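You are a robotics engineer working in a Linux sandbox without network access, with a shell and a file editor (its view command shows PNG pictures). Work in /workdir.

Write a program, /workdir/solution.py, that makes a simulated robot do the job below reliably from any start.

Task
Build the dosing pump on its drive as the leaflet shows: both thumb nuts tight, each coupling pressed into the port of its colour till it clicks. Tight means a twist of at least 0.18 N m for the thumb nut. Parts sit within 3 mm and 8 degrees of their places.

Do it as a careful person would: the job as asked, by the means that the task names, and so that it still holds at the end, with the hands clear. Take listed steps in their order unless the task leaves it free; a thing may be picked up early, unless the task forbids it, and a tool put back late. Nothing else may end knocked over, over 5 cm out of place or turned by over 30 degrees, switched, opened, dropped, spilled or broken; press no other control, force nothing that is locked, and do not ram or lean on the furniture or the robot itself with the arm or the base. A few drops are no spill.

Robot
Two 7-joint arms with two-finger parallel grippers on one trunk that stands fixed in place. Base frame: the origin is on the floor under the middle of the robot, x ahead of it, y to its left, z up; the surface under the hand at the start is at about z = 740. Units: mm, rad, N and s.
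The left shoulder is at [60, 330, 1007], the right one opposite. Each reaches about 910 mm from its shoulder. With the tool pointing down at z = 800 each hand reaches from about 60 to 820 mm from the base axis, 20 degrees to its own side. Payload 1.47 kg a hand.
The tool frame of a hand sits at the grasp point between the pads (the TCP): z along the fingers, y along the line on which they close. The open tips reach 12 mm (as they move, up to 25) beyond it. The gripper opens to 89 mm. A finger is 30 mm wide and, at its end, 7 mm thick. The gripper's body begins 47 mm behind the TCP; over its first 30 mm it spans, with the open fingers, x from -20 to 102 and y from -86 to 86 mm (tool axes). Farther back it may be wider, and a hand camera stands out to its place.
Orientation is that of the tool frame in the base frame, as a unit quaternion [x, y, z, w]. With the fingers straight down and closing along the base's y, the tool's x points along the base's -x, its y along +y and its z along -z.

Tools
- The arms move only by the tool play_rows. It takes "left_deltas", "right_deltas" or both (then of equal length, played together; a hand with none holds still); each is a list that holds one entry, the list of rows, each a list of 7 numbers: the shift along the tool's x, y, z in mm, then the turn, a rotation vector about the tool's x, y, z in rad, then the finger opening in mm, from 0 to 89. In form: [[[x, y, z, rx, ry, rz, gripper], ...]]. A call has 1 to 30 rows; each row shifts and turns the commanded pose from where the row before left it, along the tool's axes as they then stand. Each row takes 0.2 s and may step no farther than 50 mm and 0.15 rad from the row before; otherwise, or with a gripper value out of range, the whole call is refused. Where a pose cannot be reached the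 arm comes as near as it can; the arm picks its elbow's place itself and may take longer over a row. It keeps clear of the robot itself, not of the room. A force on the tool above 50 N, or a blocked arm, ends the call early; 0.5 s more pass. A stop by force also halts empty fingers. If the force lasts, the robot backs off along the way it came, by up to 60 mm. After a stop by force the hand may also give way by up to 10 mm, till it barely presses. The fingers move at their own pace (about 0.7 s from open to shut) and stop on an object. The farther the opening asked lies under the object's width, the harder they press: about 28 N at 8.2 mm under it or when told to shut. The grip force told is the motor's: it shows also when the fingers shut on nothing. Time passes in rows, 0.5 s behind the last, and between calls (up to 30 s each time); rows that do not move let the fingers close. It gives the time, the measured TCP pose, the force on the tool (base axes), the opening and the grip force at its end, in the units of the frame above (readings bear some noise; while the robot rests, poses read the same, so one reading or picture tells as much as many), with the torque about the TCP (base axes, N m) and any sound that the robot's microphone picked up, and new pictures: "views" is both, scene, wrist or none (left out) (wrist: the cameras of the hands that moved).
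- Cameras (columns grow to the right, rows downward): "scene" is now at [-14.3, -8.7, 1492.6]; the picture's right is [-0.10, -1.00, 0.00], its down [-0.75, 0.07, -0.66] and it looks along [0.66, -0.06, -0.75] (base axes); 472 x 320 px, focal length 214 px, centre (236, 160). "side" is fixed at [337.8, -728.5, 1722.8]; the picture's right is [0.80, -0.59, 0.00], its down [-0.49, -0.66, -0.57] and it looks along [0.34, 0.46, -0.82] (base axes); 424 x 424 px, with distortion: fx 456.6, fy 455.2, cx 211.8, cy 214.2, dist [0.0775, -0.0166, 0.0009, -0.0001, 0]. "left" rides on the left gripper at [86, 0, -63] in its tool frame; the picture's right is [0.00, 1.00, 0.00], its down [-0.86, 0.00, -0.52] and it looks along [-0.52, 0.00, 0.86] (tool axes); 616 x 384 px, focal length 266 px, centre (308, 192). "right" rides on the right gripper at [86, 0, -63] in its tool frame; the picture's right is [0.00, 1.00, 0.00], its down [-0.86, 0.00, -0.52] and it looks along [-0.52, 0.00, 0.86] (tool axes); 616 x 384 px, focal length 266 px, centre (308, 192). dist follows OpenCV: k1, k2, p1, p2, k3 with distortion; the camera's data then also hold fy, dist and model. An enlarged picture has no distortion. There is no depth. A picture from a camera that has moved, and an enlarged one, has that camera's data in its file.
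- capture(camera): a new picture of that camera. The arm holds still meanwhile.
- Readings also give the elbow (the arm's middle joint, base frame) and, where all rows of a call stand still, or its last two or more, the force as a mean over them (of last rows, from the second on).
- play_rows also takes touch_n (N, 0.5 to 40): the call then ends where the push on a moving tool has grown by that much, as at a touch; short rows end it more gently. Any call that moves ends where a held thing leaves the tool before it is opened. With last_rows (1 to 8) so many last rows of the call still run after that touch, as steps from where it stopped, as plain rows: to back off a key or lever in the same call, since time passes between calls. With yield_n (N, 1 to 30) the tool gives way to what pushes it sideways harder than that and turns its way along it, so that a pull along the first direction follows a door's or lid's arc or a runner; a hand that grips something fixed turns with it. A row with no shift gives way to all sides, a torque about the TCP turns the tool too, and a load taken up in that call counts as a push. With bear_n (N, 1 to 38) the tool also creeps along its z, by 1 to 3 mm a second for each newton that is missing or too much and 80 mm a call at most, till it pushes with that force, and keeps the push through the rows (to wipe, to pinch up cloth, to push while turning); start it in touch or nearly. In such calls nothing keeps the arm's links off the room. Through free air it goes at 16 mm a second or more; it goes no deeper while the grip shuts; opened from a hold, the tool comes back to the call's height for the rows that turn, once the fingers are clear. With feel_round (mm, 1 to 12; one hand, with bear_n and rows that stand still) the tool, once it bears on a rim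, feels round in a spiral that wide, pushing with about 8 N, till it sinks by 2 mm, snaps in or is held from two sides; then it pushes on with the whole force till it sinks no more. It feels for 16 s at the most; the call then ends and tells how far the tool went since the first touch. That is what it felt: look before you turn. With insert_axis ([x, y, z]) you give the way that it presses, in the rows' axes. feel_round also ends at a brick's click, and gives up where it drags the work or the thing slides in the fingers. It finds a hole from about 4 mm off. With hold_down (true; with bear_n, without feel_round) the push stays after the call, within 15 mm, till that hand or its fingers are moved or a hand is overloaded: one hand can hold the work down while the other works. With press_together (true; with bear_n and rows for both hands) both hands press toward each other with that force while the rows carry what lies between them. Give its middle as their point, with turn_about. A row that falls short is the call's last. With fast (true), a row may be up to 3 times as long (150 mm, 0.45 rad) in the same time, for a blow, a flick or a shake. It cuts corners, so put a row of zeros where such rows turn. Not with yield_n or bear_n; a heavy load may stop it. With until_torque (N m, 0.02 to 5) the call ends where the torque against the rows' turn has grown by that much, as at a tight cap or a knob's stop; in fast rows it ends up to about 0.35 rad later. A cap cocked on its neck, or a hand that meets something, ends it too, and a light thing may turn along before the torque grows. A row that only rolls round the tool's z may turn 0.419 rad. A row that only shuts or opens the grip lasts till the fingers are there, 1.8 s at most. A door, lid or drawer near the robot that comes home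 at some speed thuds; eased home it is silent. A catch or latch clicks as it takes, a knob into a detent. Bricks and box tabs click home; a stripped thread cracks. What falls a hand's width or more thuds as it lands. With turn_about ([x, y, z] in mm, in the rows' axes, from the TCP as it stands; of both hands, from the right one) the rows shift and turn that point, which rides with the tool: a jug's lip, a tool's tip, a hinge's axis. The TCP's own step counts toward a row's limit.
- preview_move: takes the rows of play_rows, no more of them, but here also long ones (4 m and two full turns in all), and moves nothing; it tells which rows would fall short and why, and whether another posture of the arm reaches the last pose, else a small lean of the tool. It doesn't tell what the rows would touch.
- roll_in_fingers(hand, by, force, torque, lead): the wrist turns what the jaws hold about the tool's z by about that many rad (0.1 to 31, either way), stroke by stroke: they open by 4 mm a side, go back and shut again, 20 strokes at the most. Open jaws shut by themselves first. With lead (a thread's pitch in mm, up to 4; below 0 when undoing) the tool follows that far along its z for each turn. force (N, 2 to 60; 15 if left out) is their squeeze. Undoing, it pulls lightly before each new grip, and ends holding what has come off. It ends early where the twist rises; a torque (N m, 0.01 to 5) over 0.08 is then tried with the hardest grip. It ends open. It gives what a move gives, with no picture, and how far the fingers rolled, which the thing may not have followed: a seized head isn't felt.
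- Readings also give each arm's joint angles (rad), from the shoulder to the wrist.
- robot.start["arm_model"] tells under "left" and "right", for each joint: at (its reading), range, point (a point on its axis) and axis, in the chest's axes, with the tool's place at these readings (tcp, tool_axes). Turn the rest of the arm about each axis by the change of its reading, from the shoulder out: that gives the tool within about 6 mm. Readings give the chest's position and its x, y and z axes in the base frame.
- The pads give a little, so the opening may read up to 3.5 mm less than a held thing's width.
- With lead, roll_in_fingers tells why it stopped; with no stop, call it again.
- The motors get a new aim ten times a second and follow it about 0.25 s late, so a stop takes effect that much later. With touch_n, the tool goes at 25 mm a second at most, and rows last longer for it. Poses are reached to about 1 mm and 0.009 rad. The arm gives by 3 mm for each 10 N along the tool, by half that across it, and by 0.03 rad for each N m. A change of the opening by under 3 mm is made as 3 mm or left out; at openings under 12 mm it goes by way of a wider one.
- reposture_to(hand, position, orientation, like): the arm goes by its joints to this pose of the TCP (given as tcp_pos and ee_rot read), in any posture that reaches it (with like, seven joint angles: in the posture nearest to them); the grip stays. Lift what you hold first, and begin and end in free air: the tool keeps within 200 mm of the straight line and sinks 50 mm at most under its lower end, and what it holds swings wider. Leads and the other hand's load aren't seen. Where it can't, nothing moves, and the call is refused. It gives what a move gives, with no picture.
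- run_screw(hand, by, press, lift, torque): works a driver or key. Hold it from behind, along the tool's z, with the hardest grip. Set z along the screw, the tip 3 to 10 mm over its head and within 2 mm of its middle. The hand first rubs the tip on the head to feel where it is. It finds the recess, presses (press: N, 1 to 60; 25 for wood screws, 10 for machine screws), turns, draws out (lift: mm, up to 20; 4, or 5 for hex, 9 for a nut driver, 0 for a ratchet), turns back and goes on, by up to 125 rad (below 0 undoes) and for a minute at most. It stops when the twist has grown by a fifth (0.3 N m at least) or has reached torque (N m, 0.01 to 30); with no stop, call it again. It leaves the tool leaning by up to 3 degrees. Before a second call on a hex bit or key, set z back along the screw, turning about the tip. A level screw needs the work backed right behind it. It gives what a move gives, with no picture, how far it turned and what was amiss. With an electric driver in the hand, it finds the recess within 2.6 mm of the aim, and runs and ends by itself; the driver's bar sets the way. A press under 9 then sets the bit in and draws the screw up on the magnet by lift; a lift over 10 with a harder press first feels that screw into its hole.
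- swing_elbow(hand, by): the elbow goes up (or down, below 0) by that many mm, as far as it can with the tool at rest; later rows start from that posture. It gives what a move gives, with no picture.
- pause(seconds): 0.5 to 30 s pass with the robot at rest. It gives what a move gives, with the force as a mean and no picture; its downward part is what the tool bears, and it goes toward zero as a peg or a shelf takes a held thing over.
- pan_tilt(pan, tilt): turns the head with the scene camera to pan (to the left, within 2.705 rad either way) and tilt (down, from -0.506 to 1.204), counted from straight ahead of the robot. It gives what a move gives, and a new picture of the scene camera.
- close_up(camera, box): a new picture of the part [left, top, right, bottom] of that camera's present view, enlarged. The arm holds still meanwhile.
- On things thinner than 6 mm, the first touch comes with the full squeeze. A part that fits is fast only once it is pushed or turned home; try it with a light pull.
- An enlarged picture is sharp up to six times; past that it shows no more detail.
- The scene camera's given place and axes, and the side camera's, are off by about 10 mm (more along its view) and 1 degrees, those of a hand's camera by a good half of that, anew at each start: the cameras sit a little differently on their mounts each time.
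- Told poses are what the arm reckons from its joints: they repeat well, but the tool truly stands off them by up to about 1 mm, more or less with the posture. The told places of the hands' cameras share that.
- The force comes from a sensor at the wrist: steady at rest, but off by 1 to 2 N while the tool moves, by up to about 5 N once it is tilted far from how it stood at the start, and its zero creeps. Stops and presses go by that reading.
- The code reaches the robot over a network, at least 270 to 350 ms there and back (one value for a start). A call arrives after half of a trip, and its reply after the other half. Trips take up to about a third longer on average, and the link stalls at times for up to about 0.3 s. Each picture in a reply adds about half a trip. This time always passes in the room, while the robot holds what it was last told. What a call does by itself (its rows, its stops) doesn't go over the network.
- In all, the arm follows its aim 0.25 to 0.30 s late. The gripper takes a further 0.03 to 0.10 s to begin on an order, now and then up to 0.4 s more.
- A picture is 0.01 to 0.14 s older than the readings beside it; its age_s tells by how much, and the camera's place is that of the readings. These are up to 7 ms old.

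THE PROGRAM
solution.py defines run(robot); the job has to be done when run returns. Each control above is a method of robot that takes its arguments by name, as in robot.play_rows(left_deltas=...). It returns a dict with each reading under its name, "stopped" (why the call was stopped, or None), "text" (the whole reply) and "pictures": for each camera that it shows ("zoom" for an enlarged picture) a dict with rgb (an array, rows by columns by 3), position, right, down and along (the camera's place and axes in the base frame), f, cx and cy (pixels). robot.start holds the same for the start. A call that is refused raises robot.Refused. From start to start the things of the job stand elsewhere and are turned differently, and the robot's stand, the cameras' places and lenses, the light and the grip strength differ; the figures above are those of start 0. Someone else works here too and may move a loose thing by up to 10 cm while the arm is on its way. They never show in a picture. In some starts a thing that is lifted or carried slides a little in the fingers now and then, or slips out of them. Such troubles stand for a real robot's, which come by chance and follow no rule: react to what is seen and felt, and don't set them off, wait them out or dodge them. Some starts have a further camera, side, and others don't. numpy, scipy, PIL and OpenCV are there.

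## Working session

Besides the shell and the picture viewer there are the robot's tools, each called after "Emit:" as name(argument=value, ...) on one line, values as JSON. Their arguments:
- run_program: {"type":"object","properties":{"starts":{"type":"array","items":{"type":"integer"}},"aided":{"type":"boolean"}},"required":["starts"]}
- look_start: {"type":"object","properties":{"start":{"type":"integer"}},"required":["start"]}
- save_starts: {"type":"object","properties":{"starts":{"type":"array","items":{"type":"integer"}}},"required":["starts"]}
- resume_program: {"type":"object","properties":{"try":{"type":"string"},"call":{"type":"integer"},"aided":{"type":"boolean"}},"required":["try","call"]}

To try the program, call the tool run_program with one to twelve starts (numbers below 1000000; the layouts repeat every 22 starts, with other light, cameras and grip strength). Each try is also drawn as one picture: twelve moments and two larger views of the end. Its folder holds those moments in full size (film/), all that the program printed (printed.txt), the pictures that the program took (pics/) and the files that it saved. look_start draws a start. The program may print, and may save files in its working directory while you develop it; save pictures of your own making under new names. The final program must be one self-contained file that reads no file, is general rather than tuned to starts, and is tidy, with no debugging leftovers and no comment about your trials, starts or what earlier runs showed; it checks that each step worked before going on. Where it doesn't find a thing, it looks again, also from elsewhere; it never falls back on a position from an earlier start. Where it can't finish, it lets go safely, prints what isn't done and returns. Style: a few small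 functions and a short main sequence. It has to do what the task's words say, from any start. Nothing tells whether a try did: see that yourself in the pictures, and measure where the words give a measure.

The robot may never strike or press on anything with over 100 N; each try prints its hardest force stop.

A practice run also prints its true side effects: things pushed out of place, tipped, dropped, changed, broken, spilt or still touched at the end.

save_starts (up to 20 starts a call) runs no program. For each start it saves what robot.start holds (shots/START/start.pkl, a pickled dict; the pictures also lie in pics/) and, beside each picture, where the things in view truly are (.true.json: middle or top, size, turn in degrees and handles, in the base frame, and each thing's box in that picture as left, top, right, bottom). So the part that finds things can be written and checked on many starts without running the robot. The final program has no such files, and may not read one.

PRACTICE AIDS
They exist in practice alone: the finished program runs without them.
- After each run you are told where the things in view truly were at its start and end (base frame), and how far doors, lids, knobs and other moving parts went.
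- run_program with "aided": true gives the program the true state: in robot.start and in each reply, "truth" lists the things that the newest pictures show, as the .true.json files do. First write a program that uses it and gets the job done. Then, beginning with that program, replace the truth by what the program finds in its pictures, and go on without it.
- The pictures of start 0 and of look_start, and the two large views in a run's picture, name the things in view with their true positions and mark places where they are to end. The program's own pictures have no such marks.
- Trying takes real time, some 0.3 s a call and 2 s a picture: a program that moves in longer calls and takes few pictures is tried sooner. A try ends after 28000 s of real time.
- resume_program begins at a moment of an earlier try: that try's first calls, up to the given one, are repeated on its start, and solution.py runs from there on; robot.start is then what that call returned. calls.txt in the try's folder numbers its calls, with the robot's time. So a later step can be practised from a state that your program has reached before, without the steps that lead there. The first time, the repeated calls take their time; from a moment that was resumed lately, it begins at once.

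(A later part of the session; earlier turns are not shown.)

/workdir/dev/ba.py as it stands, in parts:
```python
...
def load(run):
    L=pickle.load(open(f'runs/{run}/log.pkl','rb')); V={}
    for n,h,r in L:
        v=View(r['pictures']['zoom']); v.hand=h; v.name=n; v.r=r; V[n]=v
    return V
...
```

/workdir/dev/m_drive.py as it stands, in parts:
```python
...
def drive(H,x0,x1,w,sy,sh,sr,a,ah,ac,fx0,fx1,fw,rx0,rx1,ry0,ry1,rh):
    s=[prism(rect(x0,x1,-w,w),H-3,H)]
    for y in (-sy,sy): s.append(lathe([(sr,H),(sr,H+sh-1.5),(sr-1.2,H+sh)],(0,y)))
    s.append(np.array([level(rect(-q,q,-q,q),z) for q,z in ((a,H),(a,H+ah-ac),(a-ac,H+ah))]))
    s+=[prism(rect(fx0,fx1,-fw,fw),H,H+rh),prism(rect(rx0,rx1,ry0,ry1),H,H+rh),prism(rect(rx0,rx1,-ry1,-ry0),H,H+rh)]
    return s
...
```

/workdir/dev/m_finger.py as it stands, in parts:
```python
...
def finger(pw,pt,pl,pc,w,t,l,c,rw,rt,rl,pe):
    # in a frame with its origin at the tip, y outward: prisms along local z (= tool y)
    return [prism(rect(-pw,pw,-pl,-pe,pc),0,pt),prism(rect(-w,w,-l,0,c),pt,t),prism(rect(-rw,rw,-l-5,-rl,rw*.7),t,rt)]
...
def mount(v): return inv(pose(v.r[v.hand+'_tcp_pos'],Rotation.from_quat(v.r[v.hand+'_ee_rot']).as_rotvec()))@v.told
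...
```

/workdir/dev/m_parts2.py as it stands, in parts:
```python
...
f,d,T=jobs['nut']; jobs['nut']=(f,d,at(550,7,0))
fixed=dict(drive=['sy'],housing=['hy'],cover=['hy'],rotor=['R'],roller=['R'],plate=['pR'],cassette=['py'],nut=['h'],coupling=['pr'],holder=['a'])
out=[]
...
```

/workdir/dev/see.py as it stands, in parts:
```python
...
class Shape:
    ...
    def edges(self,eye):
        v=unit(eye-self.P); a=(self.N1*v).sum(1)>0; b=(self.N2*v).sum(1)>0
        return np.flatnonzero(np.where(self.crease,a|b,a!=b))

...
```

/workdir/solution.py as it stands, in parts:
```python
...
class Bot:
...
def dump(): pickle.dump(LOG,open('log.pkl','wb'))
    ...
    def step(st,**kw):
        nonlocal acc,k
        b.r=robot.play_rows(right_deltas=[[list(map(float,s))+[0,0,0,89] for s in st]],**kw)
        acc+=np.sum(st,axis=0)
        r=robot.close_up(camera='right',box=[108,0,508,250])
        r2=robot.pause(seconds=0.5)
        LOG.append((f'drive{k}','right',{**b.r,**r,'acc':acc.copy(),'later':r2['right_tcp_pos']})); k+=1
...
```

View /tmp/a.png

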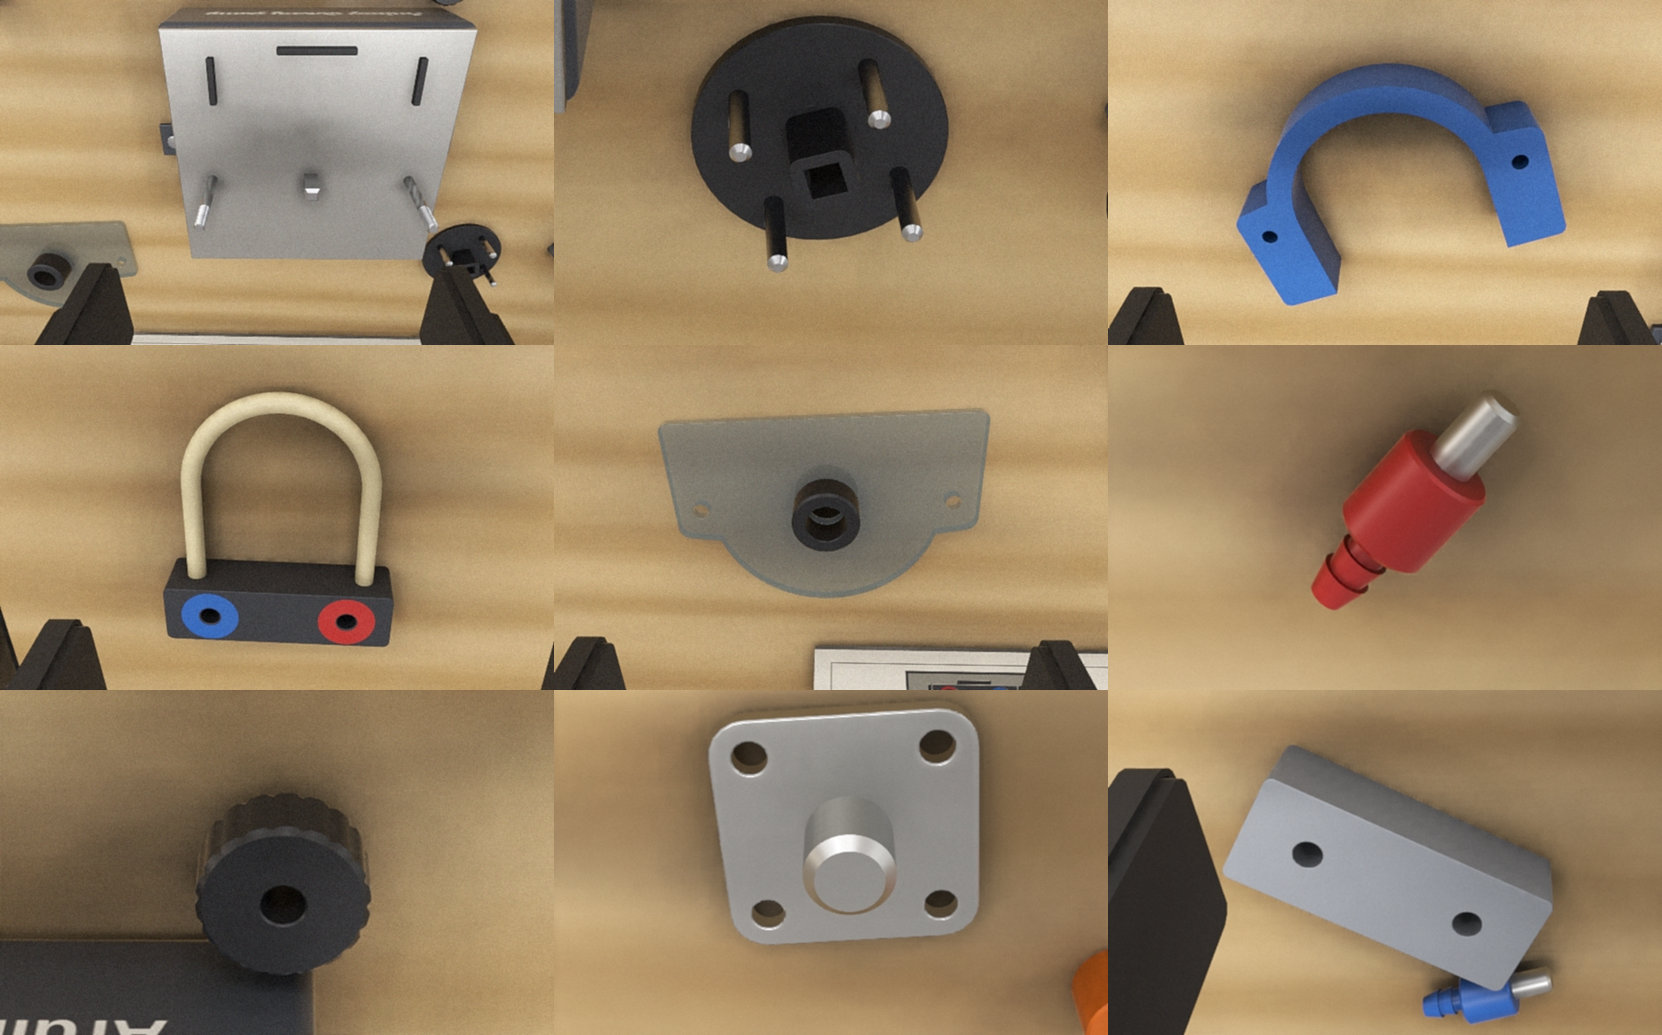

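View /tmp/b.png

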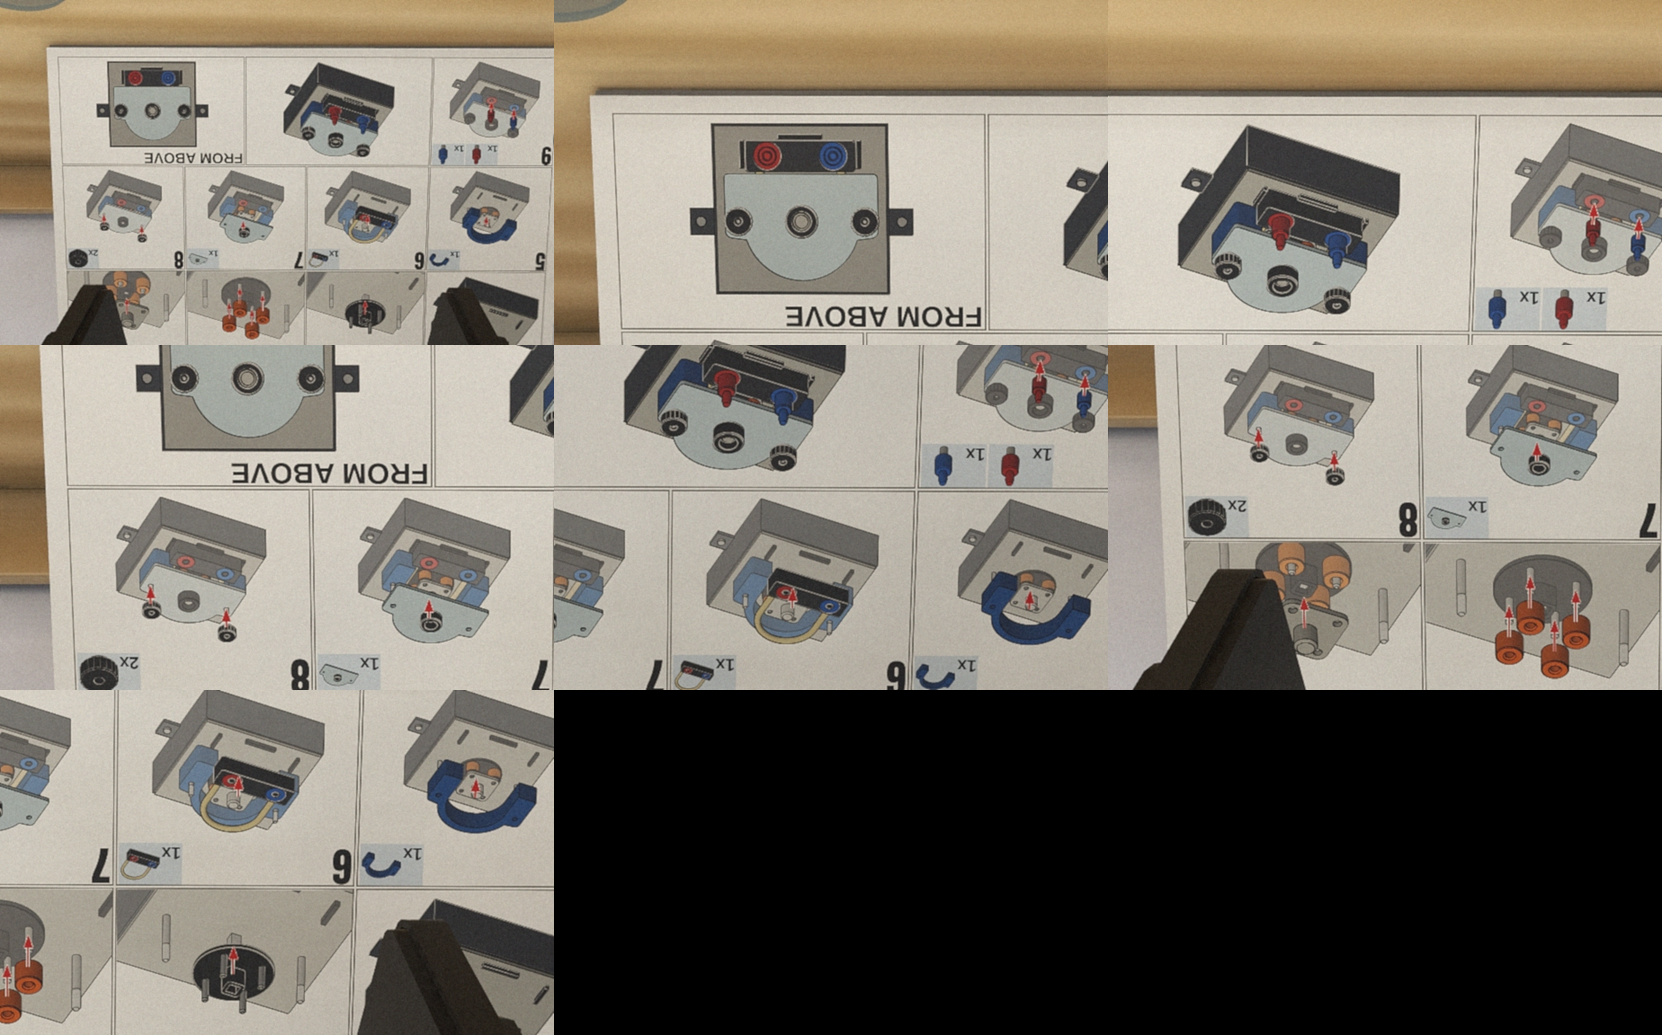

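```bash
cd /workdir; df -h . | tail -1; free -g | head -2; cat runs/010_start0/pics/$(ls runs/010_start0/pics | grep json | head -1); echo; ls runs/010_start0/pics | head; head -5 runs/010_start0/calls.txt; python3 -c "
import pickle,numpy as np
d,Ms=pickle.load(open('dev/finger.pkl','rb')); print(d)
for n in range(0,40,3):
    s=pickle.load(open(f'shots/{n}/start.pkl','rb')); print(n,s['left_tcp_pos'],s['left_ee_rot'],s['left_joint angles'][6],s['right_tcp_pos'],s['right_ee_rot'],s['right_joint angles'][6])
print({k:v for k,v in s['pictures']['left'].items() if k!='rgb'})
"; python3 -c "import cv2,numpy,scipy,sys;print(cv2.__version__,numpy.__version__,scipy.__version__,sys.version)"
```

```text
/dev/vda        252G  1.8G   80G   3% /
               total        used        free      shared  buff/cache   available
Mem:               3           0           3           0           0           3
{"position": [337.1, 185.9, 1089.0], "right": [-0.0, 1.0, 0.0011], "down": [0.8564, -0.0006, 0.5163], "along": [0.5163, 0.0009, -0.8564], "f": 265.6, "cx": 308.0, "cy": 192.0, "age_s": 0.028}
000_left.json
000_left.png
000_right.json
000_right.png
000_scene.json
000_scene.png
000_side.json
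000_side.png
006_zoom.json
006_zoom.png
1 2.8 s play_rows
2 5.6 s play_rows
3 8.5 s play_rows
4 9.6 s play_rows
5 9.9 s close_up
{'pw': np.float64(14.58450766736158), 'pt': np.float64(1.9949466862145742), 'pl': 38, 'pc': np.float64(2.805734768123863), 'w': np.float64(15.78415641001179), 't': np.float64(6.880998462532753), 'l': 39, 'c': np.float64(3.6440455187665206), 'rw': np.float64(7.632312123663962), 'rt': np.float64(13.901533605068792), 'rl': np.float64(8.079707200275603), 'pe': np.float64(1.152756547465495)}
0 [424.2, 184.5, 1025.5] [-0.001, 1.0, 0.0, 0.0] -2.498 [419.3, -196.1, 1046.0] [-0.001, 1.0, -0.001, 0.0] -2.417
3 [334.9, 203.6, 1130.8] [-0.001, 1.0, 0.0, 0.0] -2.41 [374.8, -113.4, 1096.3] [0.0, 1.0, 0.0, 0.0] -2.445
6 [361.4, 289.5, 1086.7] [0.0, 1.0, -0.001, 0.0] -2.33 [385.2, -71.8, 1081.8] [0.0, 1.0, 0.0, 0.0] -2.475
9 [379.0, 98.6, 1059.6] [0.0, 1.0, 0.0, 0.0] -2.505 [403.9, -225.8, 1093.3] [-0.001, 1.0, 0.0, 0.0] -2.433
12 [442.4, 136.1, 1030.4] [-0.001, 1.0, 0.0, 0.0] -2.527 [440.4, -224.4, 1102.0] [0.0, 1.0, 0.0, 0.0] -2.381
15 [408.2, 217.1, 1049.4] [0.001, 1.0, 0.0, 0.0] -2.724 [424.1, -186.9, 1068.4] [0.001, 1.0, 0.001, 0.001] -2.428
18 [416.2, 202.6, 1024.0] [-0.001, 1.0, 0.0, 0.001] -2.375 [439.5, -146.6, 1025.1] [0.001, 1.0, 0.0, 0.0] -2.463
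21 [454.0, 88.5, 1028.8] [0.0, 1.0, 0.0, 0.0] -2.594 [327.5, -214.3, 1129.5] [-0.001, 1.0, 0.0, 0.0] -2.403
24 [431.3, 168.1, 1051.5] [0.0, 1.0, 0.0, 0.0] -2.672 [398.1, -235.8, 1055.9] [-0.001, 1.0, 0.0, 0.001] -2.423
27 [422.8, 187.6, 1077.5] [0.0, 1.0, 0.0, 0.0] -2.697 [361.9, -151.6, 1127.4] [0.003, 1.0, -0.001, 0.001] -2.405
30 [443.7, 132.6, 1043.2] [0.0, 1.0, 0.002, 0.001] -2.604 [398.5, -235.2, 1077.1] [-0.001, 1.0, 0.001, 0.0] -2.426
33 [412.8, 209.1, 1032.6] [0.0, 1.0, 0.0, 0.001] -2.431 [375.9, -110.9, 1128.1] [0.0, 1.0, 0.0, 0.001] -2.45
36 [361.6, 149.6, 1087.3] [0.0, 1.0, 0.0, -0.001] -2.409 [373.0, -120.4, 1115.5] [0.001, 1.0, 0.0, 0.0] -2.456
39 [387.1, 252.2, 1118.8] [0.0, 1.0, 0.0, 0.0] -2.779 [366.8, -138.3, 1100.7] [0.0, 1.0, 0.0, 0.001] -2.44
{'position': array([ 300.5,  253.4, 1182.8]), 'right': array([ 1.0e-04,  1.0e+00, -1.3e-03]), 'down': array([8.561e-01, 6.000e-04, 5.168e-01]), 'along': array([ 0.5168, -0.0011, -0.8561]), 'f': 265.6, 'cx': 308.0, 'cy': 192.0, 'age_s': 0.018}
4.12.0 2.3.5 1.16.1 3.13.15 (main, Aug  5 2026, 12:25:43) [GCC 15.3.0]
```

```bash
mkdir -p /workdir/dev/src; cd /workdir/dev; cat > src/1_geometry.py <<'EOF'
"""Builds the dosing pump on its drive.

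Every part has a solid model. The hand cameras find the parts by their colours and measure them by
fitting the models' edges. A part is gripped in a way that fits both where it lies and where it goes,
is measured again in the fingers together with its seat, and is lowered under a force guard.
Lengths are in mm, angles in rad, and poses are 4 x 4 matrices in the base frame.
"""
from dataclasses import dataclass, replace
from itertools import product

import cv2
import numpy as np
from numpy.linalg import inv, norm
from scipy.ndimage import binary_erosion
from scipy.spatial.transform import Rotation

DEG = np.pi / 180
NONE, WOOD, DARK, GREY, BLUE, RED, ORANGE, CREAM = range(8)


class Trouble(Exception):
    """A step did not work."""


# ---------------------------------------------------------------- geometry

def pose(xyz=(0, 0, 0), turn=(0, 0, 0)):
    T = np.eye(4)
    T[:3, :3], T[:3, 3] = Rotation.from_rotvec(turn).as_matrix(), xyz
    return T


def yawed(angle, xyz=(0, 0, 0)):
    return pose(xyz, (0, 0, angle))


def raised(T, height):
    return pose((0, 0, height)) @ T


def apply(T, points):
    return np.asarray(points) @ T[:3, :3].T + T[:3, 3]


def turn_of(T):
    return Rotation.from_matrix(T[:3, :3]).as_rotvec()


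def unit(v):
    return v / (norm(v, axis=-1, keepdims=True) + 1e-12)


def arc(r, start=0, end=360, at=(0, 0), n=None):
    n = n or int(abs(end - start) / 7.5)
    a = np.linspace(start, end, n + 1)[:n + (end - start < 360)] * DEG
    return np.c_[np.cos(a), np.sin(a)] * r + at


def rect(x0, x1, y0, y1, r=0):
    corners = [(x1 - r, y1 - r), (x0 + r, y1 - r), (x0 + r, y0 + r), (x1 - r, y0 + r)]
    return np.vstack([arc(r, 90 * i, 90 * i + 90, c, 6) if r else c for i, c in enumerate(corners)])


def loft(*levels):
    """A solid through outlines at rising heights; falling heights make a hole."""
    return np.array([np.c_[xy, np.full(len(xy), z)] for xy, z in levels], float)


def prism(xy, z0, z1):
    return loft((xy, z0), (xy, z1))


def lathe(*profile, at=(0, 0)):
    return loft(*((arc(r, at=at), z) for r, z in profile))


def tube(path, r, z):
    across = unit(np.gradient(path, axis=0))[:, ::-1] * (-1, 1)
    return np.array([np.c_[p + arc(r)[:, :1] * a, z + arc(r)[:, 1]] for p, a in zip(path, across)])


class Shape:
    """Coloured solids, kept as edge samples, as voxels and as points on their skin."""
    CELL = 0.5

    def __init__(self, *coloured):
        solids = [(colour, solid) for colour, *group in coloured for solid in group]
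        columns = zip(*(self.mesh_edges(solid) for _, solid in solids))
        start, end, left, right = (np.vstack(column) for column in columns)
        length = norm(end - start, axis=1)
        count = np.maximum(1, np.round(length / 1.2)).astype(int)
        k = np.repeat(np.arange(len(start)), count)
        share = np.concatenate([(np.arange(n) + 0.5) / n for n in count])
        self.points = start[k] + share[:, None] * (end - start)[k]
        self.tangents, self.lengths = unit(end - start)[k], (length / count)[k]
        self.normals = left[k], right[k]
        self.crease = (left[k] * right[k]).sum(1) < 0.9
        self.box = np.array(list(product(*zip(start.min(0), start.max(0)))))
        self.middle, self.origin = self.box.mean(0), start.min(0) - 1
        voxels = np.zeros(((start.max(0) + 2 - self.origin)[::-1] / self.CELL).astype(int), np.uint8)
        for colour, solid in solids:
            for z, outline in self.slices((solid - self.origin) / self.CELL):
                cv2.fillPoly(voxels[z], [np.round(outline * 16).astype(np.int32)], colour, shift=4)
        self.core = binary_erosion(voxels)
        coarse = voxels[::2, ::2, ::2]
        skin = np.nonzero((coarse > 0) & ~binary_erosion(coarse))
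        self.skin, self.colours = np.c_[skin[::-1]] * 2 * self.CELL + self.origin, coarse[skin]

    @staticmethod
    def mesh_edges(rings):
        """Both ends of each edge and the normals of the faces beside it."""
        after = np.roll(rings, -1, 1)
        walls = unit(np.cross(after[1:] - rings[:-1], rings[1:] - after[:-1]))
        caps = unit(np.cross(rings, after).sum(1, keepdims=True)) * np.ones_like(rings)
        faces = np.concatenate([-caps[:1], walls, caps[-1:]])
        pairs = (rings, rings[:-1]), (after, rings[1:]), (faces[:-1], walls), (faces[1:], np.roll(walls, 1, 1))
        return [np.concatenate(pair).reshape(-1, 3) for pair in pairs]

    @staticmethod
    def slices(rings):
        if np.ptp(rings[0, :, 2]) > 1e-6:
            for j in range(rings.shape[1]):
                facing = rings[::-1, rings.shape[1] // 2 - j, :2]
                yield round(rings[0, j, 2]), np.vstack([rings[:, j, :2], facing])
            return
        for a, b in zip(rings[:-1], rings[1:]):
            low, high = sorted((a[0, 2], b[0, 2]))
            for z in range(int(np.ceil(low - 1e-6)), int(high + 1e-6) + 1) if high > low else ():
                yield z, (a + (b - a) * (z - a[0, 2]) / (b[0, 2] - a[0, 2]))[:, :2]

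    def holds(self, points):
        i = np.clip(np.round((points - self.origin) / self.CELL), 0, np.array(self.core.shape[::-1]) - 1)
        return self.core[tuple(np.moveaxis(i.astype(int), -1, 0)[::-1])]

    def edges_from(self, eye):
        a, b = ((n * (eye - self.points)).sum(1) > 0 for n in self.normals)
        return np.flatnonzero(np.where(self.crease, a | b, a != b))


# ---------------------------------------------------------------- the parts
# A part's origin lies at its bottom, on the axis of the shaft or pin; x points to the housing's arc.

DECK = 54
STUDS = [(0, 58), (0, -58)]
PINS = arc(23, 45, 405, n=4)
PORTS = {"inlet coupling": (-59, 30), "outlet coupling": (-59, -30)}
FLANGE = np.vstack([arc(4, 180, 270, (-39, -66), 6), arc(4, 270, 360, (10.3, -66), 6),
                    arc(53.5, -74.5, 74.5, n=30), arc(4, 0, 90, (10.3, 66), 6), arc(4, 90, 180, (-39, 66), 6)])


def square(half, r=0):
    return rect(-half, half, -half, half, r)


def holes(r, height, places):
    return (NONE, *(lathe((r, height), (r, 0), at=p) for p in places))


def coupling(colour):
    body = lathe((7.8, 0), (8.4, 0.6), (8.4, 17.4), (7.8, 18), (3.55, 18), (3.55, 22),
                 (4.5, 22), (3.1, 27), (4.5, 27), (3.1, 33))
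    return Shape((GREY, lathe((3, -14), (4, -13), (4, 0))), (colour, body))


SHAPES = {
    "drive": Shape(
        (DARK, prism(rect(-12, 12, -100, 100), 0, 4)),
        (GREY, prism(rect(-86, 63.7, -77.8, 77.8), 0, DECK),
         *(lathe((3, DECK), (3, DECK + 46.3), (1.8, DECK + 47.5), at=p) for p in STUDS)),
        (DARK, *(prism(rib, DECK, DECK + 5) for rib in (
            rect(-78, -74.5, -19.5, 19.5), rect(-72.6, -48.5, 51.7, 54.8), rect(-72.6, -48.5, -54.8, -51.7))))),
    "shaft": Shape((GREY, loft((square(4), 0), (square(4), 16.8), (square(2.5), 18.3)))),
    "rotor": Shape(
        (DARK, lathe((32, 0), (32, 3.3)), prism(square(7.2, 2), 3.3, 20),
         *(lathe((2.5, 3.3), (2.5, 24.8), (1.3, 26), at=p) for p in PINS)),
        (NONE, prism(square(4.4), 20, 0))),
    "roller": Shape(
        (ORANGE, lathe((8.4, 0), (9, 0.6), (9, 15.4), (8.4, 16))),
        (NONE, lathe((4.15, 16), (2.9, 14.8), (2.9, 1.2), (4.15, 0)))),
    "plate": Shape(
        (GREY, prism(square(23.3, 7), 0, 3.5), lathe((8, 3.5), (8, 18), (6, 20))), holes(3.1, 3.5, PINS)),
    "housing": Shape(
        (BLUE, prism(np.vstack([FLANGE, (-43, 42.5), arc(42.5, 90, -90, n=36), (-43, -42.5)]), 0, 26.8)),
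        holes(3.4, 26.8, STUDS)),
    "cassette": Shape(
        (CREAM, tube(np.vstack([(-45, -37), arc(37, -90, 90), (-45, 37)]), 4, 11.6)),
        (DARK, prism(rect(-73, -45, -50, 50, 3), 0, 23.5)),
        *((c, lathe((12.5, 23), (12.5, 24), at=p)) for c, p in zip((BLUE, RED), PORTS.values())),
        holes(4.2, 24, PORTS.values())),
    "cover": Shape(
        (GREY, prism(FLANGE, 0, 4.4)), (DARK, lathe((15, 4.4), (15, 19.5))),
        holes(3.4, 4.4, STUDS), holes(9, 19.5, [(0, 0)])),
    "nut": Shape(
        (DARK, lathe((7.5, 0), (7.5, 5), (12.9, 5), (12.9, 16.2), (12.1, 17))), holes(3.3, 17, [(0, 0)])),
    "inlet coupling": coupling(BLUE),
    "outlet coupling": coupling(RED),
    "holder": Shape((GREY, prism(rect(-20, 20, -50, 50, 3), 0, 22)), holes(4.8, 22, [(0, 28), (0, -28)])),
    "finger": Shape((DARK, prism(rect(-14.6, 14.6, -38, -1.15, 2.8), 0, 2),
                     prism(rect(-15.8, 15.8, -39, 0, 3.6), 2, 6.9),
                     prism(rect(-7.6, 7.6, -44, -8.1, 5.3), 6.9, 13.9))),
}


@dataclass(eq=False)
class Thing:
    kind: str
    pose: np.ndarray
    fixed: bool = False

    @property
    def shape(self):
        return SHAPES[self.kind]

    @property
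    def middle(self):
        return apply(self.pose, self.shape.middle)

    def moved(self, by):
        return replace(self, pose=by @ self.pose)


def tip_depth(opening):
    """How far the fingertips reach beyond the TCP."""
    return np.sqrt(55 ** 2 - (opening / 2 - 9) ** 2) - 29.6


def fingers(tool, opening):
    upright = pose((0, opening / 2, tip_depth(opening)), (np.pi / 2, 0, 0)) @ pose(turn=(0, np.pi, 0))
    return [Thing("finger", tool @ yawed(a) @ upright) for a in (0, np.pi)]
EOF
cat > src/2_vision.py <<'EOF'


# ---------------------------------------------------------------- pictures

SIGHT_STEPS = np.cumsum(np.linspace(0.4, 2.5, 70)) + 0.5


def camera_pose(picture):
    axes = Rotation.from_matrix(np.c_[picture["right"], picture["down"], picture["along"]])
    return pose(picture["position"], axes.as_rotvec())


class View:
    """A picture with the pose of its camera and the fingers that stand in it."""

    def __init__(self, picture, camera, tool, opening):
        self.rgb, self.f = picture["rgb"], picture["f"]
        self.centre = np.array([picture["cx"], picture["cy"]]) - 0.5
        self.pose, self.eye, self.tool = camera, camera[:3, 3], tool
        self.fingers = fingers(tool, opening)
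        self.smoothed = {}

    def pixels(self, points):
        p = apply(inv(self.pose), points)
        return p[..., :2] / np.maximum(p[..., 2:], 1) * self.f + self.centre

    def on_plane(self, pixel, z):
        ray = self.pose[:3, :3] @ np.append((pixel - self.centre) / self.f, 1)
        return self.eye + ray * (z - self.eye[2]) / ray[2]

    def within(self, pixels):
        return ((pixels > 3) & (pixels < np.array(self.rgb.shape[1::-1]) - 4)).all(-1)

    def visible(self, thing, others):
        """The edge samples of a thing that neither it nor the others hide."""
        i = thing.shape.edges_from(apply(inv(thing.pose), self.eye))
        i = i[self.within(self.pixels(apply(thing.pose, thing.shape.points[i])))]
        points = apply(thing.pose, thing.shape.points[i])
        rays = points[:, None] + unit(self.eye - points)[:, None] * SIGHT_STEPS[:, None]
        clear = np.ones(len(i), bool)
        for other in [thing, *others]:
            if norm(other.middle - thing.middle) < 250:
                clear[clear] = ~other.shape.holds(apply(inv(other.pose), rays[clear])).any(1)
        return i[clear]

    def nearest_edge(self, pixels, across, reach):
        """How far from each pixel, along the given direction, an edge lies, and how strong it is."""
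        blur = max(0.8, round(reach / 6, 1))
        if blur not in self.smoothed:
            self.smoothed[blur] = cv2.GaussianBlur(np.sqrt(self.rgb + np.float32(8)) * 16, (0, 0), blur)
        t, dt = np.linspace(-1.5 * reach - 1, 1.5 * reach + 1, 33, retstep=True)
        line, along = pixels[:, None] + t[:, None] * across[:, None], across[:, None, ::-1] * (1.5, -1.5)
        profile = sum(cv2.remap(self.smoothed[blur], np.float32(line + k * along), None, cv2.INTER_LINEAR,
                                borderMode=cv2.BORDER_REPLICATE) for k in (-1, 0, 1)) / 3
        k = max(1, round(0.7 / dt))
        slope = norm(profile[:, 2 * k:] - profile[:, :-2 * k], axis=2) / (2 * k * dt) * (blur + 0.8)
        a, b, c, t = slope[:, :-2], slope[:, 1:-1], slope[:, 2:], t[k + 1:-k - 1]
        peaks = b * (b >= a) * (b > c)
        best = (np.minimum(peaks, 25 + 0.1 * peaks) * np.exp(-1.1 * (t / reach) ** 2)).argmax(1)
        a, b, c, strength = (v[np.arange(len(best)), best] for v in (a, b, c, peaks))
        return t[best] + dt * np.clip(0.5 * (a - c) / np.minimum(a - 2 * b + c, -1e-6), -1, 1), strength


def edge_terms(view, thing, i, frame, reach):
    """Per edge sample: its error in mm, that error's slope over a motion in the frame, and its weight."""
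    points = apply(thing.pose, thing.shape.points[i])
    pixels = view.pixels(points)
    along = view.pixels(points + thing.shape.tangents[i] @ thing.pose[:3, :3].T * 0.1) - pixels
    across = unit(along)[:, ::-1] * (1, -1)
    scale = view.f / np.median(apply(inv(view.pose), points)[:, 2])
    reach = max(reach, 1.5 / scale)
    error, strength = view.nearest_edge(pixels, across, reach * scale)
    slope = np.c_[across, -(across * (pixels - view.centre)).sum(1) / view.f]
    slope = slope @ view.pose[:3, :3].T @ frame[:3, :3]
    trust = np.minimum(strength / 20, 1) ** 2 * (strength > 4) / (1 + (2 * error / scale / reach) ** 2) ** 2
    return error / scale, np.c_[slope, np.cross(apply(inv(frame), points), slope)], trust, reach


def fit(sights, frame, spread, reaches, others=()):
    """The motion that lays the things' edges on those in their views, and the share of edges found.

    The spread tells how far that motion may go along and about the axes of the frame.
    """
    x, prior, found = np.zeros(6), 1 / np.square(spread), 0
    for n, reach in enumerate(reaches):
        motion = frame @ pose(x[:3], x[3:]) @ inv(frame)
        if n % 3 == 0:
            samples = [view.visible(thing.moved(motion), others) for view, thing in sights]
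        normal, gradient, found, total = np.diag(prior), -prior * x, 0, 1e-9
        for (view, thing), i in zip(sights, samples):
            if len(i):
                error, slope, trust, used = edge_terms(view, thing.moved(motion), i, frame, reach)
                lengths = thing.shape.lengths[i]
                weight = trust * lengths / 15 / (0.06 + 0.08 * used) ** 2
                normal, gradient = normal + slope.T * weight @ slope, gradient + slope.T @ (weight * error)
                found, total = found + trust @ lengths, total + lengths.sum()
        x = x + np.linalg.solve(normal, gradient)
    return frame @ pose(x[:3], x[3:]) @ inv(frame), found / total
EOF
cat > src/3_arm.py <<'EOF'


# ---------------------------------------------------------------- the arms

DOWN = pose(turn=(0, np.pi, 0)) @ yawed(np.pi)
OPEN = 89


def lean_and_heading(tool):
    """The tool's turn as a lean away from straight down, after a turn about the vertical."""
    z = tool[:3, 2]
    lean = unit(np.cross((0, 0, -1), z)) * np.arccos(np.clip(-z[2], -1, 1))
    x = pose(turn=-lean)[:3, :3] @ tool[:3, 0]
    return lean, np.arctan2(x[1], x[0])


def tool_pose(xyz, lean, heading):
    return pose(xyz, lean) @ yawed(heading) @ DOWN


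class Arm:
    def __init__(self, robot, name):
        self.robot, self.name, self.side = robot, name, 1 if name == "left" else -1
        start = robot.start
        self.shoulder = np.add(start["chest position"], start["arm_model"][name]["point"][0])
        self.opening, self.aim = OPEN, np.eye(4)
        self.note(start)
        self.told_mount = self.mount = inv(self.at) @ camera_pose(start["pictures"][name])

    def note(self, reply):
        """Take in a reply. Rows add up on the commanded pose, so that is tracked beside the read one."""
        reading = {key.removeprefix(self.name + "_"): value for key, value in reply.items()}
        self.at = pose(reading["tcp_pos"], Rotation.from_quat(reading["ee_rot"]).as_rotvec())
        self.width, self.force = reading["width"], np.array(reading["contact_force"])
        self.stopped, self.text = reply["stopped"], reply["text"]
        lag = inv(self.aim) @ self.at
        astray = self.stopped or norm(lag[:3, 3]) > 2 or norm(turn_of(lag)) > 0.02
        self.aim = self.at if astray else self.aim @ pose(lag[:3, 3] / 5, turn_of(lag) / 5)

    def rows(self, poses):
        steps = [inv(a) @ b for a, b in zip([self.aim, *poses], poses)]
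        rows = [[*map(float, [*step[:3, 3], *turn_of(step), self.opening])] for step in steps]
        return {self.name + "_deltas": [rows]}

    def play(self, poses, **options):
        """Go through the poses; False where the robot ended that early."""
        for i in range(0, len(poses), 30):
            rows, self.aim = self.rows(poses[i:i + 30]), poses[i:i + 30][-1]
            self.note(self.robot.play_rows(**rows, **options))
            if self.stopped:
                return False
        return True

    def twist(self, tool):
        """The tool's heading, counted from straight out of the shoulder on the side the wrist can turn to."""
        wrist = apply(tool, (0, 0, -247)) - self.shoulder
        outward = np.arctan2(wrist[1], wrist[0])
        twist = (self.side * (lean_and_heading(tool)[1] - outward) + 200 * DEG) % (2 * np.pi) - 200 * DEG
        return self.side * twist, outward

    def line(self, start, goal, step):
        a, b = (np.r_[T[:3, 3], lean_and_heading(T)[0], sum(self.twist(T))] for T in (start, goal))
        turn = norm(b[3:6] - a[3:6]) + abs(b[6] - a[6])
        n = int(max(norm(b[:3] - a[:3]) / step, turn / min(0.14, step / 100))) + 1
        return [tool_pose(p[:3], p[3:6], p[6]) for p in np.linspace(a, b, n + 1)[1:]]

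    def move(self, goal, step=30, **options):
        return self.play(self.line(self.aim, goal, step), **options)

    def grip(self, opening):
        self.opening = opening
        self.play([self.aim] * 3)

    def look(self, points=None, margin=8):
        """A view from the hand's camera, enlarged round the points if any are given."""
        if points is None:
            picture = self.robot.capture(camera=self.name)["pictures"][self.name]
        else:
            wide = self.robot.start["pictures"][self.name]
            view, size = View(wide, self.at @ self.mount, self.at, OPEN), np.array(wide["rgb"].shape[1::-1])
            pixels = np.clip(view.pixels(points), 0, size)
            half = size / 2 * np.clip(((np.ptp(pixels, axis=0) + 2 * margin) / size).max(), 1 / 6, 1)
            middle = np.clip((pixels.min(0) + pixels.max(0)) / 2, half, size - half)
            box = np.r_[middle - half, middle + half].round(1).tolist()
            picture = self.robot.close_up(camera=self.name, box=box)["pictures"]["zoom"]
        tool = camera_pose(picture) @ inv(self.told_mount)
        return View(picture, tool @ self.mount, tool, self.width)

    def calibrate(self):
        """Learn how the camera really sits on the hand from where it sees the fingers."""
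        sights = []
        for opening in (18, 50, OPEN):
            self.grip(opening)
            tips = [(x, y * (opening / 2 + 14), tip_depth(opening) - z)
                    for x, y, z in product((-16, 16), (-1, 1), (0, 30))]
            view = self.look(apply(self.at, tips), 20)
            view.pose, view.eye = self.mount, self.mount[:3, 3]
            sights += [(view, finger) for finger in fingers(np.eye(4), self.width)]
        results = []
        for depth in (-10, -5, 0, 5, 10):
            guess = pose(self.mount[:3, 2] * depth)
            motion, found = fit([(view, finger.moved(guess)) for view, finger in sights], np.eye(4),
                                (5, 5, 5, 0.02, 0.02, 0.02), (4, 3, 2, 1.5, 1, 1, 0.7, 0.5, 0.4, 0.3, 0.3))
            results.append((found, motion @ guess))
        found, motion = max(results, key=lambda result: result[0])
        print('calib', self.name, [round(r[0], 2) for r in results], (inv(motion) @ self.mount)[:3, 3].round(1), turn_of(motion) / DEG)  #dev
        self.mount = inv(motion) @ self.mount
        return found
EOF
cat > tail.py <<'EOF'


# ---------------------------------------------------------------- dev recorder
import pickle as _pickle, time as _time, traceback as _tb
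np.set_printoptions(precision=2, suppress=True, linewidth=170)
class _Rec:
    def __init__(s, robot):
        s._r, s.Refused, s.start, s.log = robot, robot.Refused, robot.start, []
        s.log.append(('start', {}, s.pack(robot.start)))
    @staticmethod
    def pack(r):
        r = dict(r)
        if 'pictures' in r:
            r['pictures'] = {k: {**p, 'rgb': cv2.imencode('.png', p['rgb'])[1]} for k, p in r['pictures'].items()}
        return r
    def __getattr__(s, name):
        def call(**kw):
            try:
                r = getattr(s._r, name)(**kw)
            except s.Refused as e:
                s.log.append((name, kw, str(e))); raise
            s.log.append((name, kw, s.pack(r)))
            s.last = r
            return r
        return call
_run = run
REC = None
def run(robot):
    global REC
    REC = _Rec(robot); t = _time.process_time()
    try:
        _run(REC)
    except Exception:
        print(_tb.format_exc())
    finally:
        _pickle.dump(REC.log, open('log.pkl', 'wb'))
        print('calls', len(REC.log), 'cpu %.0f' % (_time.process_time() - t))
EOF
cat > build.sh <<'EOF'
#!/bin/bash
# build.sh [extra files...] : dev build;  build.sh final : tidy build
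cd /workdir/dev
if [ "$1" = final ]; then cat src/[0-9]*.py | grep -v '#dev$' > ../solution.py
else cat src/[0-9]*.py "$@" tail.py > ../solution.py; fi
cat src/[0-9]*.py > sol.py
python3 -m py_compile ../solution.py && wc -l ../solution.py
EOF
chmod +x build.sh
cat > x_survey.py <<'EOF'


def run(robot):
    arms=[Arm(robot,n) for n in ('left','right')]
    def above(arm,x,y,z):
        cam=pose((x,y,z))@yawed(np.pi/2)@DOWN
        return cam@inv(arm.mount)
    for arm in arms:
        arm.move(tool_pose((400,arm.side*450,1000),(0,0,0),0),45)
        arm.calibrate()
    for arm,spots in zip(arms,([(560,320),(790,290),(780,30),(520,30)],[(560,-520),(790,-480),(780,-220),(520,-220)])):
        for x,y in spots:
            T=above(arm,x,y,1120)
            arm.move(T,45); print(arm.name,x,y,(arm.at-T)[:3,3],arm.stopped)
            arm.look()
        arm.move(tool_pose((330,arm.side*540,1020),(0,0,0),0),45)
EOF
./build.sh x_survey.py; cd /workdir; time python3 -c "
import sys; sys.path.insert(0,'dev')
from sol import *
print(DOWN.round(2)); print([ (f.pose.round(2)) for f in fingers(np.eye(4),50)])
for k,s in SHAPES.items(): print(k,len(s.points),len(s.skin),s.core.shape)
import pickle
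s=pickle.load(open('shots/0/start.pkl','rb'))
class R: start=s
a=Arm(R,'left'); print(a.mount.round(3)); print((pose((0,0,0))@yawed(np.pi/2)@DOWN@inv(a.mount)).round(2), np.degrees(a.twist(a.at)))
"
```

```text
488 ../solution.py
[[ 1.  0.  0.  0.]
 [ 0. -1.  0.  0.]
 [ 0.  0. -1.  0.]
 [ 0.  0.  0.  1.]]
[array([[-1.  ,  0.  ,  0.  ,  0.  ],
       [ 0.  ,  0.  ,  1.  , 25.  ],
       [-0.  ,  1.  , -0.  , 23.02],
       [ 0.  ,  0.  ,  0.  ,  1.  ]]), array([[  1.  ,  -0.  ,  -0.  ,  -0.  ],
       [ -0.  ,  -0.  ,  -1.  , -25.  ],
       [ -0.  ,   1.  ,  -0.  ,  23.02],
       [  0.  ,   0.  ,   0.  ,   1.  ]])]
drive 6460 84016 (209, 406, 305)
shaft 136 674 (42, 22, 22)
rotor 5292 9300 (58, 134, 134)
roller 1680 1424 (38, 42, 42)
plate 2172 5179 (46, 99, 99)
housing 5400 23198 (59, 286, 199)
cassette 12898 16642 (54, 206, 233)
cover 3212 25116 (45, 286, 199)
nut 1912 2228 (40, 57, 57)
inlet coupling 2832 1804 (100, 39, 39)
outlet coupling 2832 1804 (100, 39, 39)
holder 2896 14986 (50, 206, 86)
finger 948 3699 (33, 94, 69)
[[-2.0000e-03 -8.5600e-01 -5.1600e-01  8.7097e+01]
 [ 1.0000e+00 -2.0000e-03 -0.0000e+00  1.5740e+00]
 [-1.0000e-03 -5.1600e-01  8.5600e-01 -6.3500e+01]
 [ 0.0000e+00  0.0000e+00  0.0000e+00  1.0000e+00]]
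[[ -0.86  -0.    -0.52  41.81]
 [ -0.     1.    -0.    -1.47]
 [  0.52   0.    -0.86 -99.35]
 [  0.     0.     0.     1.  ]] [-158.10841481  -21.77699367]
real	0m1.021s
user	0m0.955s
sys	0m0.130s
```

```bash
cd /workdir/dev; sed -i 's/yawed(np.pi\/2)@DOWN/yawed(-np.pi\/2)@DOWN/' x_survey.py; ./build.sh x_survey.py
```

```text
488 ../solution.py
```

Emit:
run_program(starts=[0,1,2])

```text
start 0: the program ran to its end; ended at 57 s after 32 calls; force stops 0; side effects: none; picture: runs/011_start0/film.png
truly, at the start (base frame, mm): pump rotor middle [767.0, -26.0, 753.0], turned 16.0 degrees; pump roller middle [493.0, -6.0, 748.0], turned -146.0 degrees; pump roller middle [762.0, 278.0, 748.0], turned 8.0 degrees; pump roller middle [684.0, 204.0, 748.0], turned -94.0 degrees; rotor plate middle [647.0, 151.0, 750.0], turned -177.0 degrees; pump housing middle [541.0, -414.0, 753.0], turned 110.0 degrees; tube cassette middle [692.0, -618.0, 752.0], turned 88.0 degrees; pump cover middle [785.0, -371.0, 750.0], turned -88.0 degrees; thumb nut middle [556.0, -85.0, 749.0], turned 77.0 degrees; thumb nut middle [550.0, 7.0, 749.0], turned -37.0 degrees; inlet coupling middle [824.0, 126.0, 748.0], turned -76.0 degrees; outlet coupling middle [564.0, 249.0, 748.0], turned -39.0 degrees; coupling holder middle [769.0, 97.0, 751.0], turned -120.0 degrees
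truly, at the end (base frame, mm): pump rotor middle [767.0, -26.0, 753.0], turned 16.0 degrees; pump roller middle [493.0, -6.0, 748.0], turned -146.0 degrees; pump roller middle [762.0, 278.0, 748.0], turned 8.0 degrees; pump roller middle [684.0, 204.0, 748.0], turned -94.0 degrees; rotor plate middle [647.0, 151.0, 750.0], turned -177.0 degrees; pump housing middle [541.0, -414.0, 753.0], turned 110.0 degrees; tube cassette middle [692.0, -618.0, 752.0], turned 88.0 degrees; pump cover middle [785.0, -371.0, 750.0], turned -88.0 degrees; thumb nut middle [556.0, -85.0, 749.0], turned 77.0 degrees; thumb nut middle [550.0, 7.0, 749.0], turned -37.0 degrees; inlet coupling middle [824.0, 126.0, 748.0], turned -76.0 degrees; outlet coupling middle [564.0, 249.0, 748.0], turned -39.0 degrees
calib left [np.float64(0.07), np.float64(0.09), np.float64(0.08), np.float64(0.07), np.float64(0.07)] [ 84.7   0.2 -61.1] [ 0.47 -0.66  0.27]
calib right [np.float64(0.08), np.float64(0.09), np.float64(0.07), np.float64(0.22), np.float64(0.32)] [ 93.8   1.5 -71.8] [-0.87 -0.29  0.1 ]
left 560 320 [-0.08 -0.89  0.81] None
left 790 290 [ 0.42  0.31 -0.89] None
left 780 30 [ 0.12 -0.49 -0.99] None
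left 520 30 [-0.28  0.11 -0.69] None
right 560 -520 [-0.12  0.37  0.09] None
right 790 -480 [-0.62 -0.13  0.99] None
right 780 -220 [-0.02 -1.33  0.19] None
right 520 -220 [-0.62 -0.83  0.29] None
calls 33 cpu 2

start 1: the program ran to its end; ended at 57 s after 32 calls; force stops 0; side effects: none; picture: runs/011_start1/film.png
truly, at the start (base frame, mm): pump rotor middle [366.0, 142.0, 753.0], turned -179.0 degrees; pump roller middle [516.0, 239.0, 748.0], turned 176.0 degrees; pump roller middle [775.0, -39.0, 748.0], turned 9.0 degrees; pump roller middle [754.0, -93.0, 748.0], turned 107.0 degrees; pump roller middle [374.0, -32.0, 748.0], turned 89.0 degrees; rotor plate middle [452.0, -139.0, 750.0], turned -17.0 degrees; pump housing middle [543.0, -315.0, 753.0], turned 3.0 degrees; tube cassette middle [419.0, -507.0, 752.0], turned 119.0 degrees; pump cover middle [714.0, -287.0, 750.0], turned -78.0 degrees; thumb nut middle [695.0, -69.0, 749.0], turned -59.0 degrees; thumb nut middle [481.0, -15.0, 749.0], turned -64.0 degrees; inlet coupling middle [641.0, 320.0, 748.0], turned -8.0 degrees; outlet coupling middle [609.0, 170.0, 748.0], turned 34.0 degrees; coupling holder middle [720.0, 170.0, 751.0], turned -90.0 degrees
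truly, at the end (base frame, mm): pump rotor middle [366.0, 142.0, 753.0], turned -179.0 degrees; pump roller middle [516.0, 239.0, 748.0], turned 176.0 degrees; pump roller middle [775.0, -39.0, 748.0], turned 9.0 degrees; pump roller middle [754.0, -93.0, 748.0], turned 107.0 degrees; pump roller middle [374.0, -32.0, 748.0], turned 89.0 degrees; rotor plate middle [452.0, -139.0, 750.0], turned -17.0 degrees; pump housing middle [543.0, -315.0, 753.0], turned 3.0 degrees; tube cassette middle [419.0, -507.0, 752.0], turned 119.0 degrees; pump cover middle [714.0, -287.0, 750.0], turned -78.0 degrees; thumb nut middle [695.0, -69.0, 749.0], turned -59.0 degrees; thumb nut middle [481.0, -15.0, 749.0], turned -64.0 degrees; inlet coupling middle [641.0, 320.0, 748.0], turned -8.0 degrees; outlet coupling middle [609.0, 170.0, 748.0], turned 34.0 degrees
calib left [np.float64(0.42), np.float64(0.45), np.float64(0.38), np.float64(0.22), np.float64(0.07)] [ 86.8   0.3 -58.9] [0.46 0.49 0.84]
calib right [np.float64(0.07), np.float64(0.06), np.float64(0.06), np.float64(0.05), np.float64(0.05)] [ 81.4   1.7 -56.9] [-1.22 -0.16 -0.3 ]
left 560 320 [-0.32 -0.36  0.09] None
left 790 290 [-0.12  0.14  1.69] None
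left 780 30 [ 0.58 -0.56 -1.31] None
left 520 30 [ 0.68 -0.46 -1.51] None
right 560 -520 [ 0.55  0.76 -0.16] None
right 790 -480 [ 0.15  0.16 -1.16] None
right 780 -220 [ 0.65 -1.54  0.24] None
right 520 -220 [-0.45 -0.24 -0.06] None
calls 33 cpu 2

start 2: the program ran to its end; ended at 57 s after 32 calls; force stops 0; side effects: none; picture: runs/011_start2/film.png
truly, at the start (base frame, mm): pump rotor middle [576.0, 47.0, 753.0], turned 179.0 degrees; pump roller middle [564.0, 147.0, 748.0], turned 25.0 degrees; pump roller middle [479.0, -50.0, 748.0], turned 80.0 degrees; pump roller middle [652.0, 0.0, 748.0], turned -41.0 degrees; pump roller middle [566.0, 110.0, 748.0], turned 93.0 degrees; rotor plate middle [506.0, 263.0, 750.0], turned 176.0 degrees; pump housing middle [530.0, -366.0, 753.0], turned -23.0 degrees; tube cassette middle [513.0, -543.0, 752.0], turned -80.0 degrees; pump cover middle [818.0, -450.0, 750.0], turned -179.0 degrees; thumb nut middle [437.0, 72.0, 749.0], turned -135.0 degrees; thumb nut middle [703.0, -57.0, 749.0], turned -95.0 degrees; inlet coupling middle [716.0, -234.0, 748.0], turned -26.0 degrees; outlet coupling middle [764.0, 178.0, 748.0], turned 116.0 degrees
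truly, at the end (base frame, mm): pump rotor middle [576.0, 47.0, 753.0], turned 179.0 degrees; pump roller middle [564.0, 147.0, 748.0], turned 25.0 degrees; pump roller middle [479.0, -50.0, 748.0], turned 80.0 degrees; pump roller middle [652.0, 0.0, 748.0], turned -41.0 degrees; pump roller middle [566.0, 110.0, 748.0], turned 93.0 degrees; rotor plate middle [506.0, 263.0, 750.0], turned 176.0 degrees; pump housing middle [530.0, -366.0, 753.0], turned -23.0 degrees; tube cassette middle [513.0, -543.0, 752.0], turned -80.0 degrees; pump cover middle [818.0, -450.0, 750.0], turned -179.0 degrees; thumb nut middle [437.0, 72.0, 749.0], turned -135.0 degrees; thumb nut middle [703.0, -57.0, 749.0], turned -95.0 degrees; inlet coupling middle [716.0, -234.0, 748.0], turned -26.0 degrees; outlet coupling middle [764.0, 178.0, 748.0], turned 116.0 degrees
calib left [np.float64(0.26), np.float64(0.1), np.float64(0.07), np.float64(0.06), np.float64(0.05)] [ 79.8   2.3 -51. ] [ 0.61  1.08 -0.35]
calib right [np.float64(0.41), np.float64(0.27), np.float64(0.18), np.float64(0.07), np.float64(0.05)] [ 85.2  -0.5 -55.1] [-0.08 -0.78  0.29]
left 560 320 [-0.68 -0.72  0.9 ] None
left 790 290 [-0.68 -0.32  1.3 ] None
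left 780 30 [ 1.12  1.38 -0.2 ] None
left 520 30 [ 0.42 -1.52 -0.9 ] None
right 560 -520 [-0.03  0.23  0.59] None
right 790 -480 [-1.13  0.23  1.29] None
right 780 -220 [-0.13 -0.17  0.39] None
right 520 -220 [-0.03  0.23 -0.11] None
calls 33 cpu 2
```

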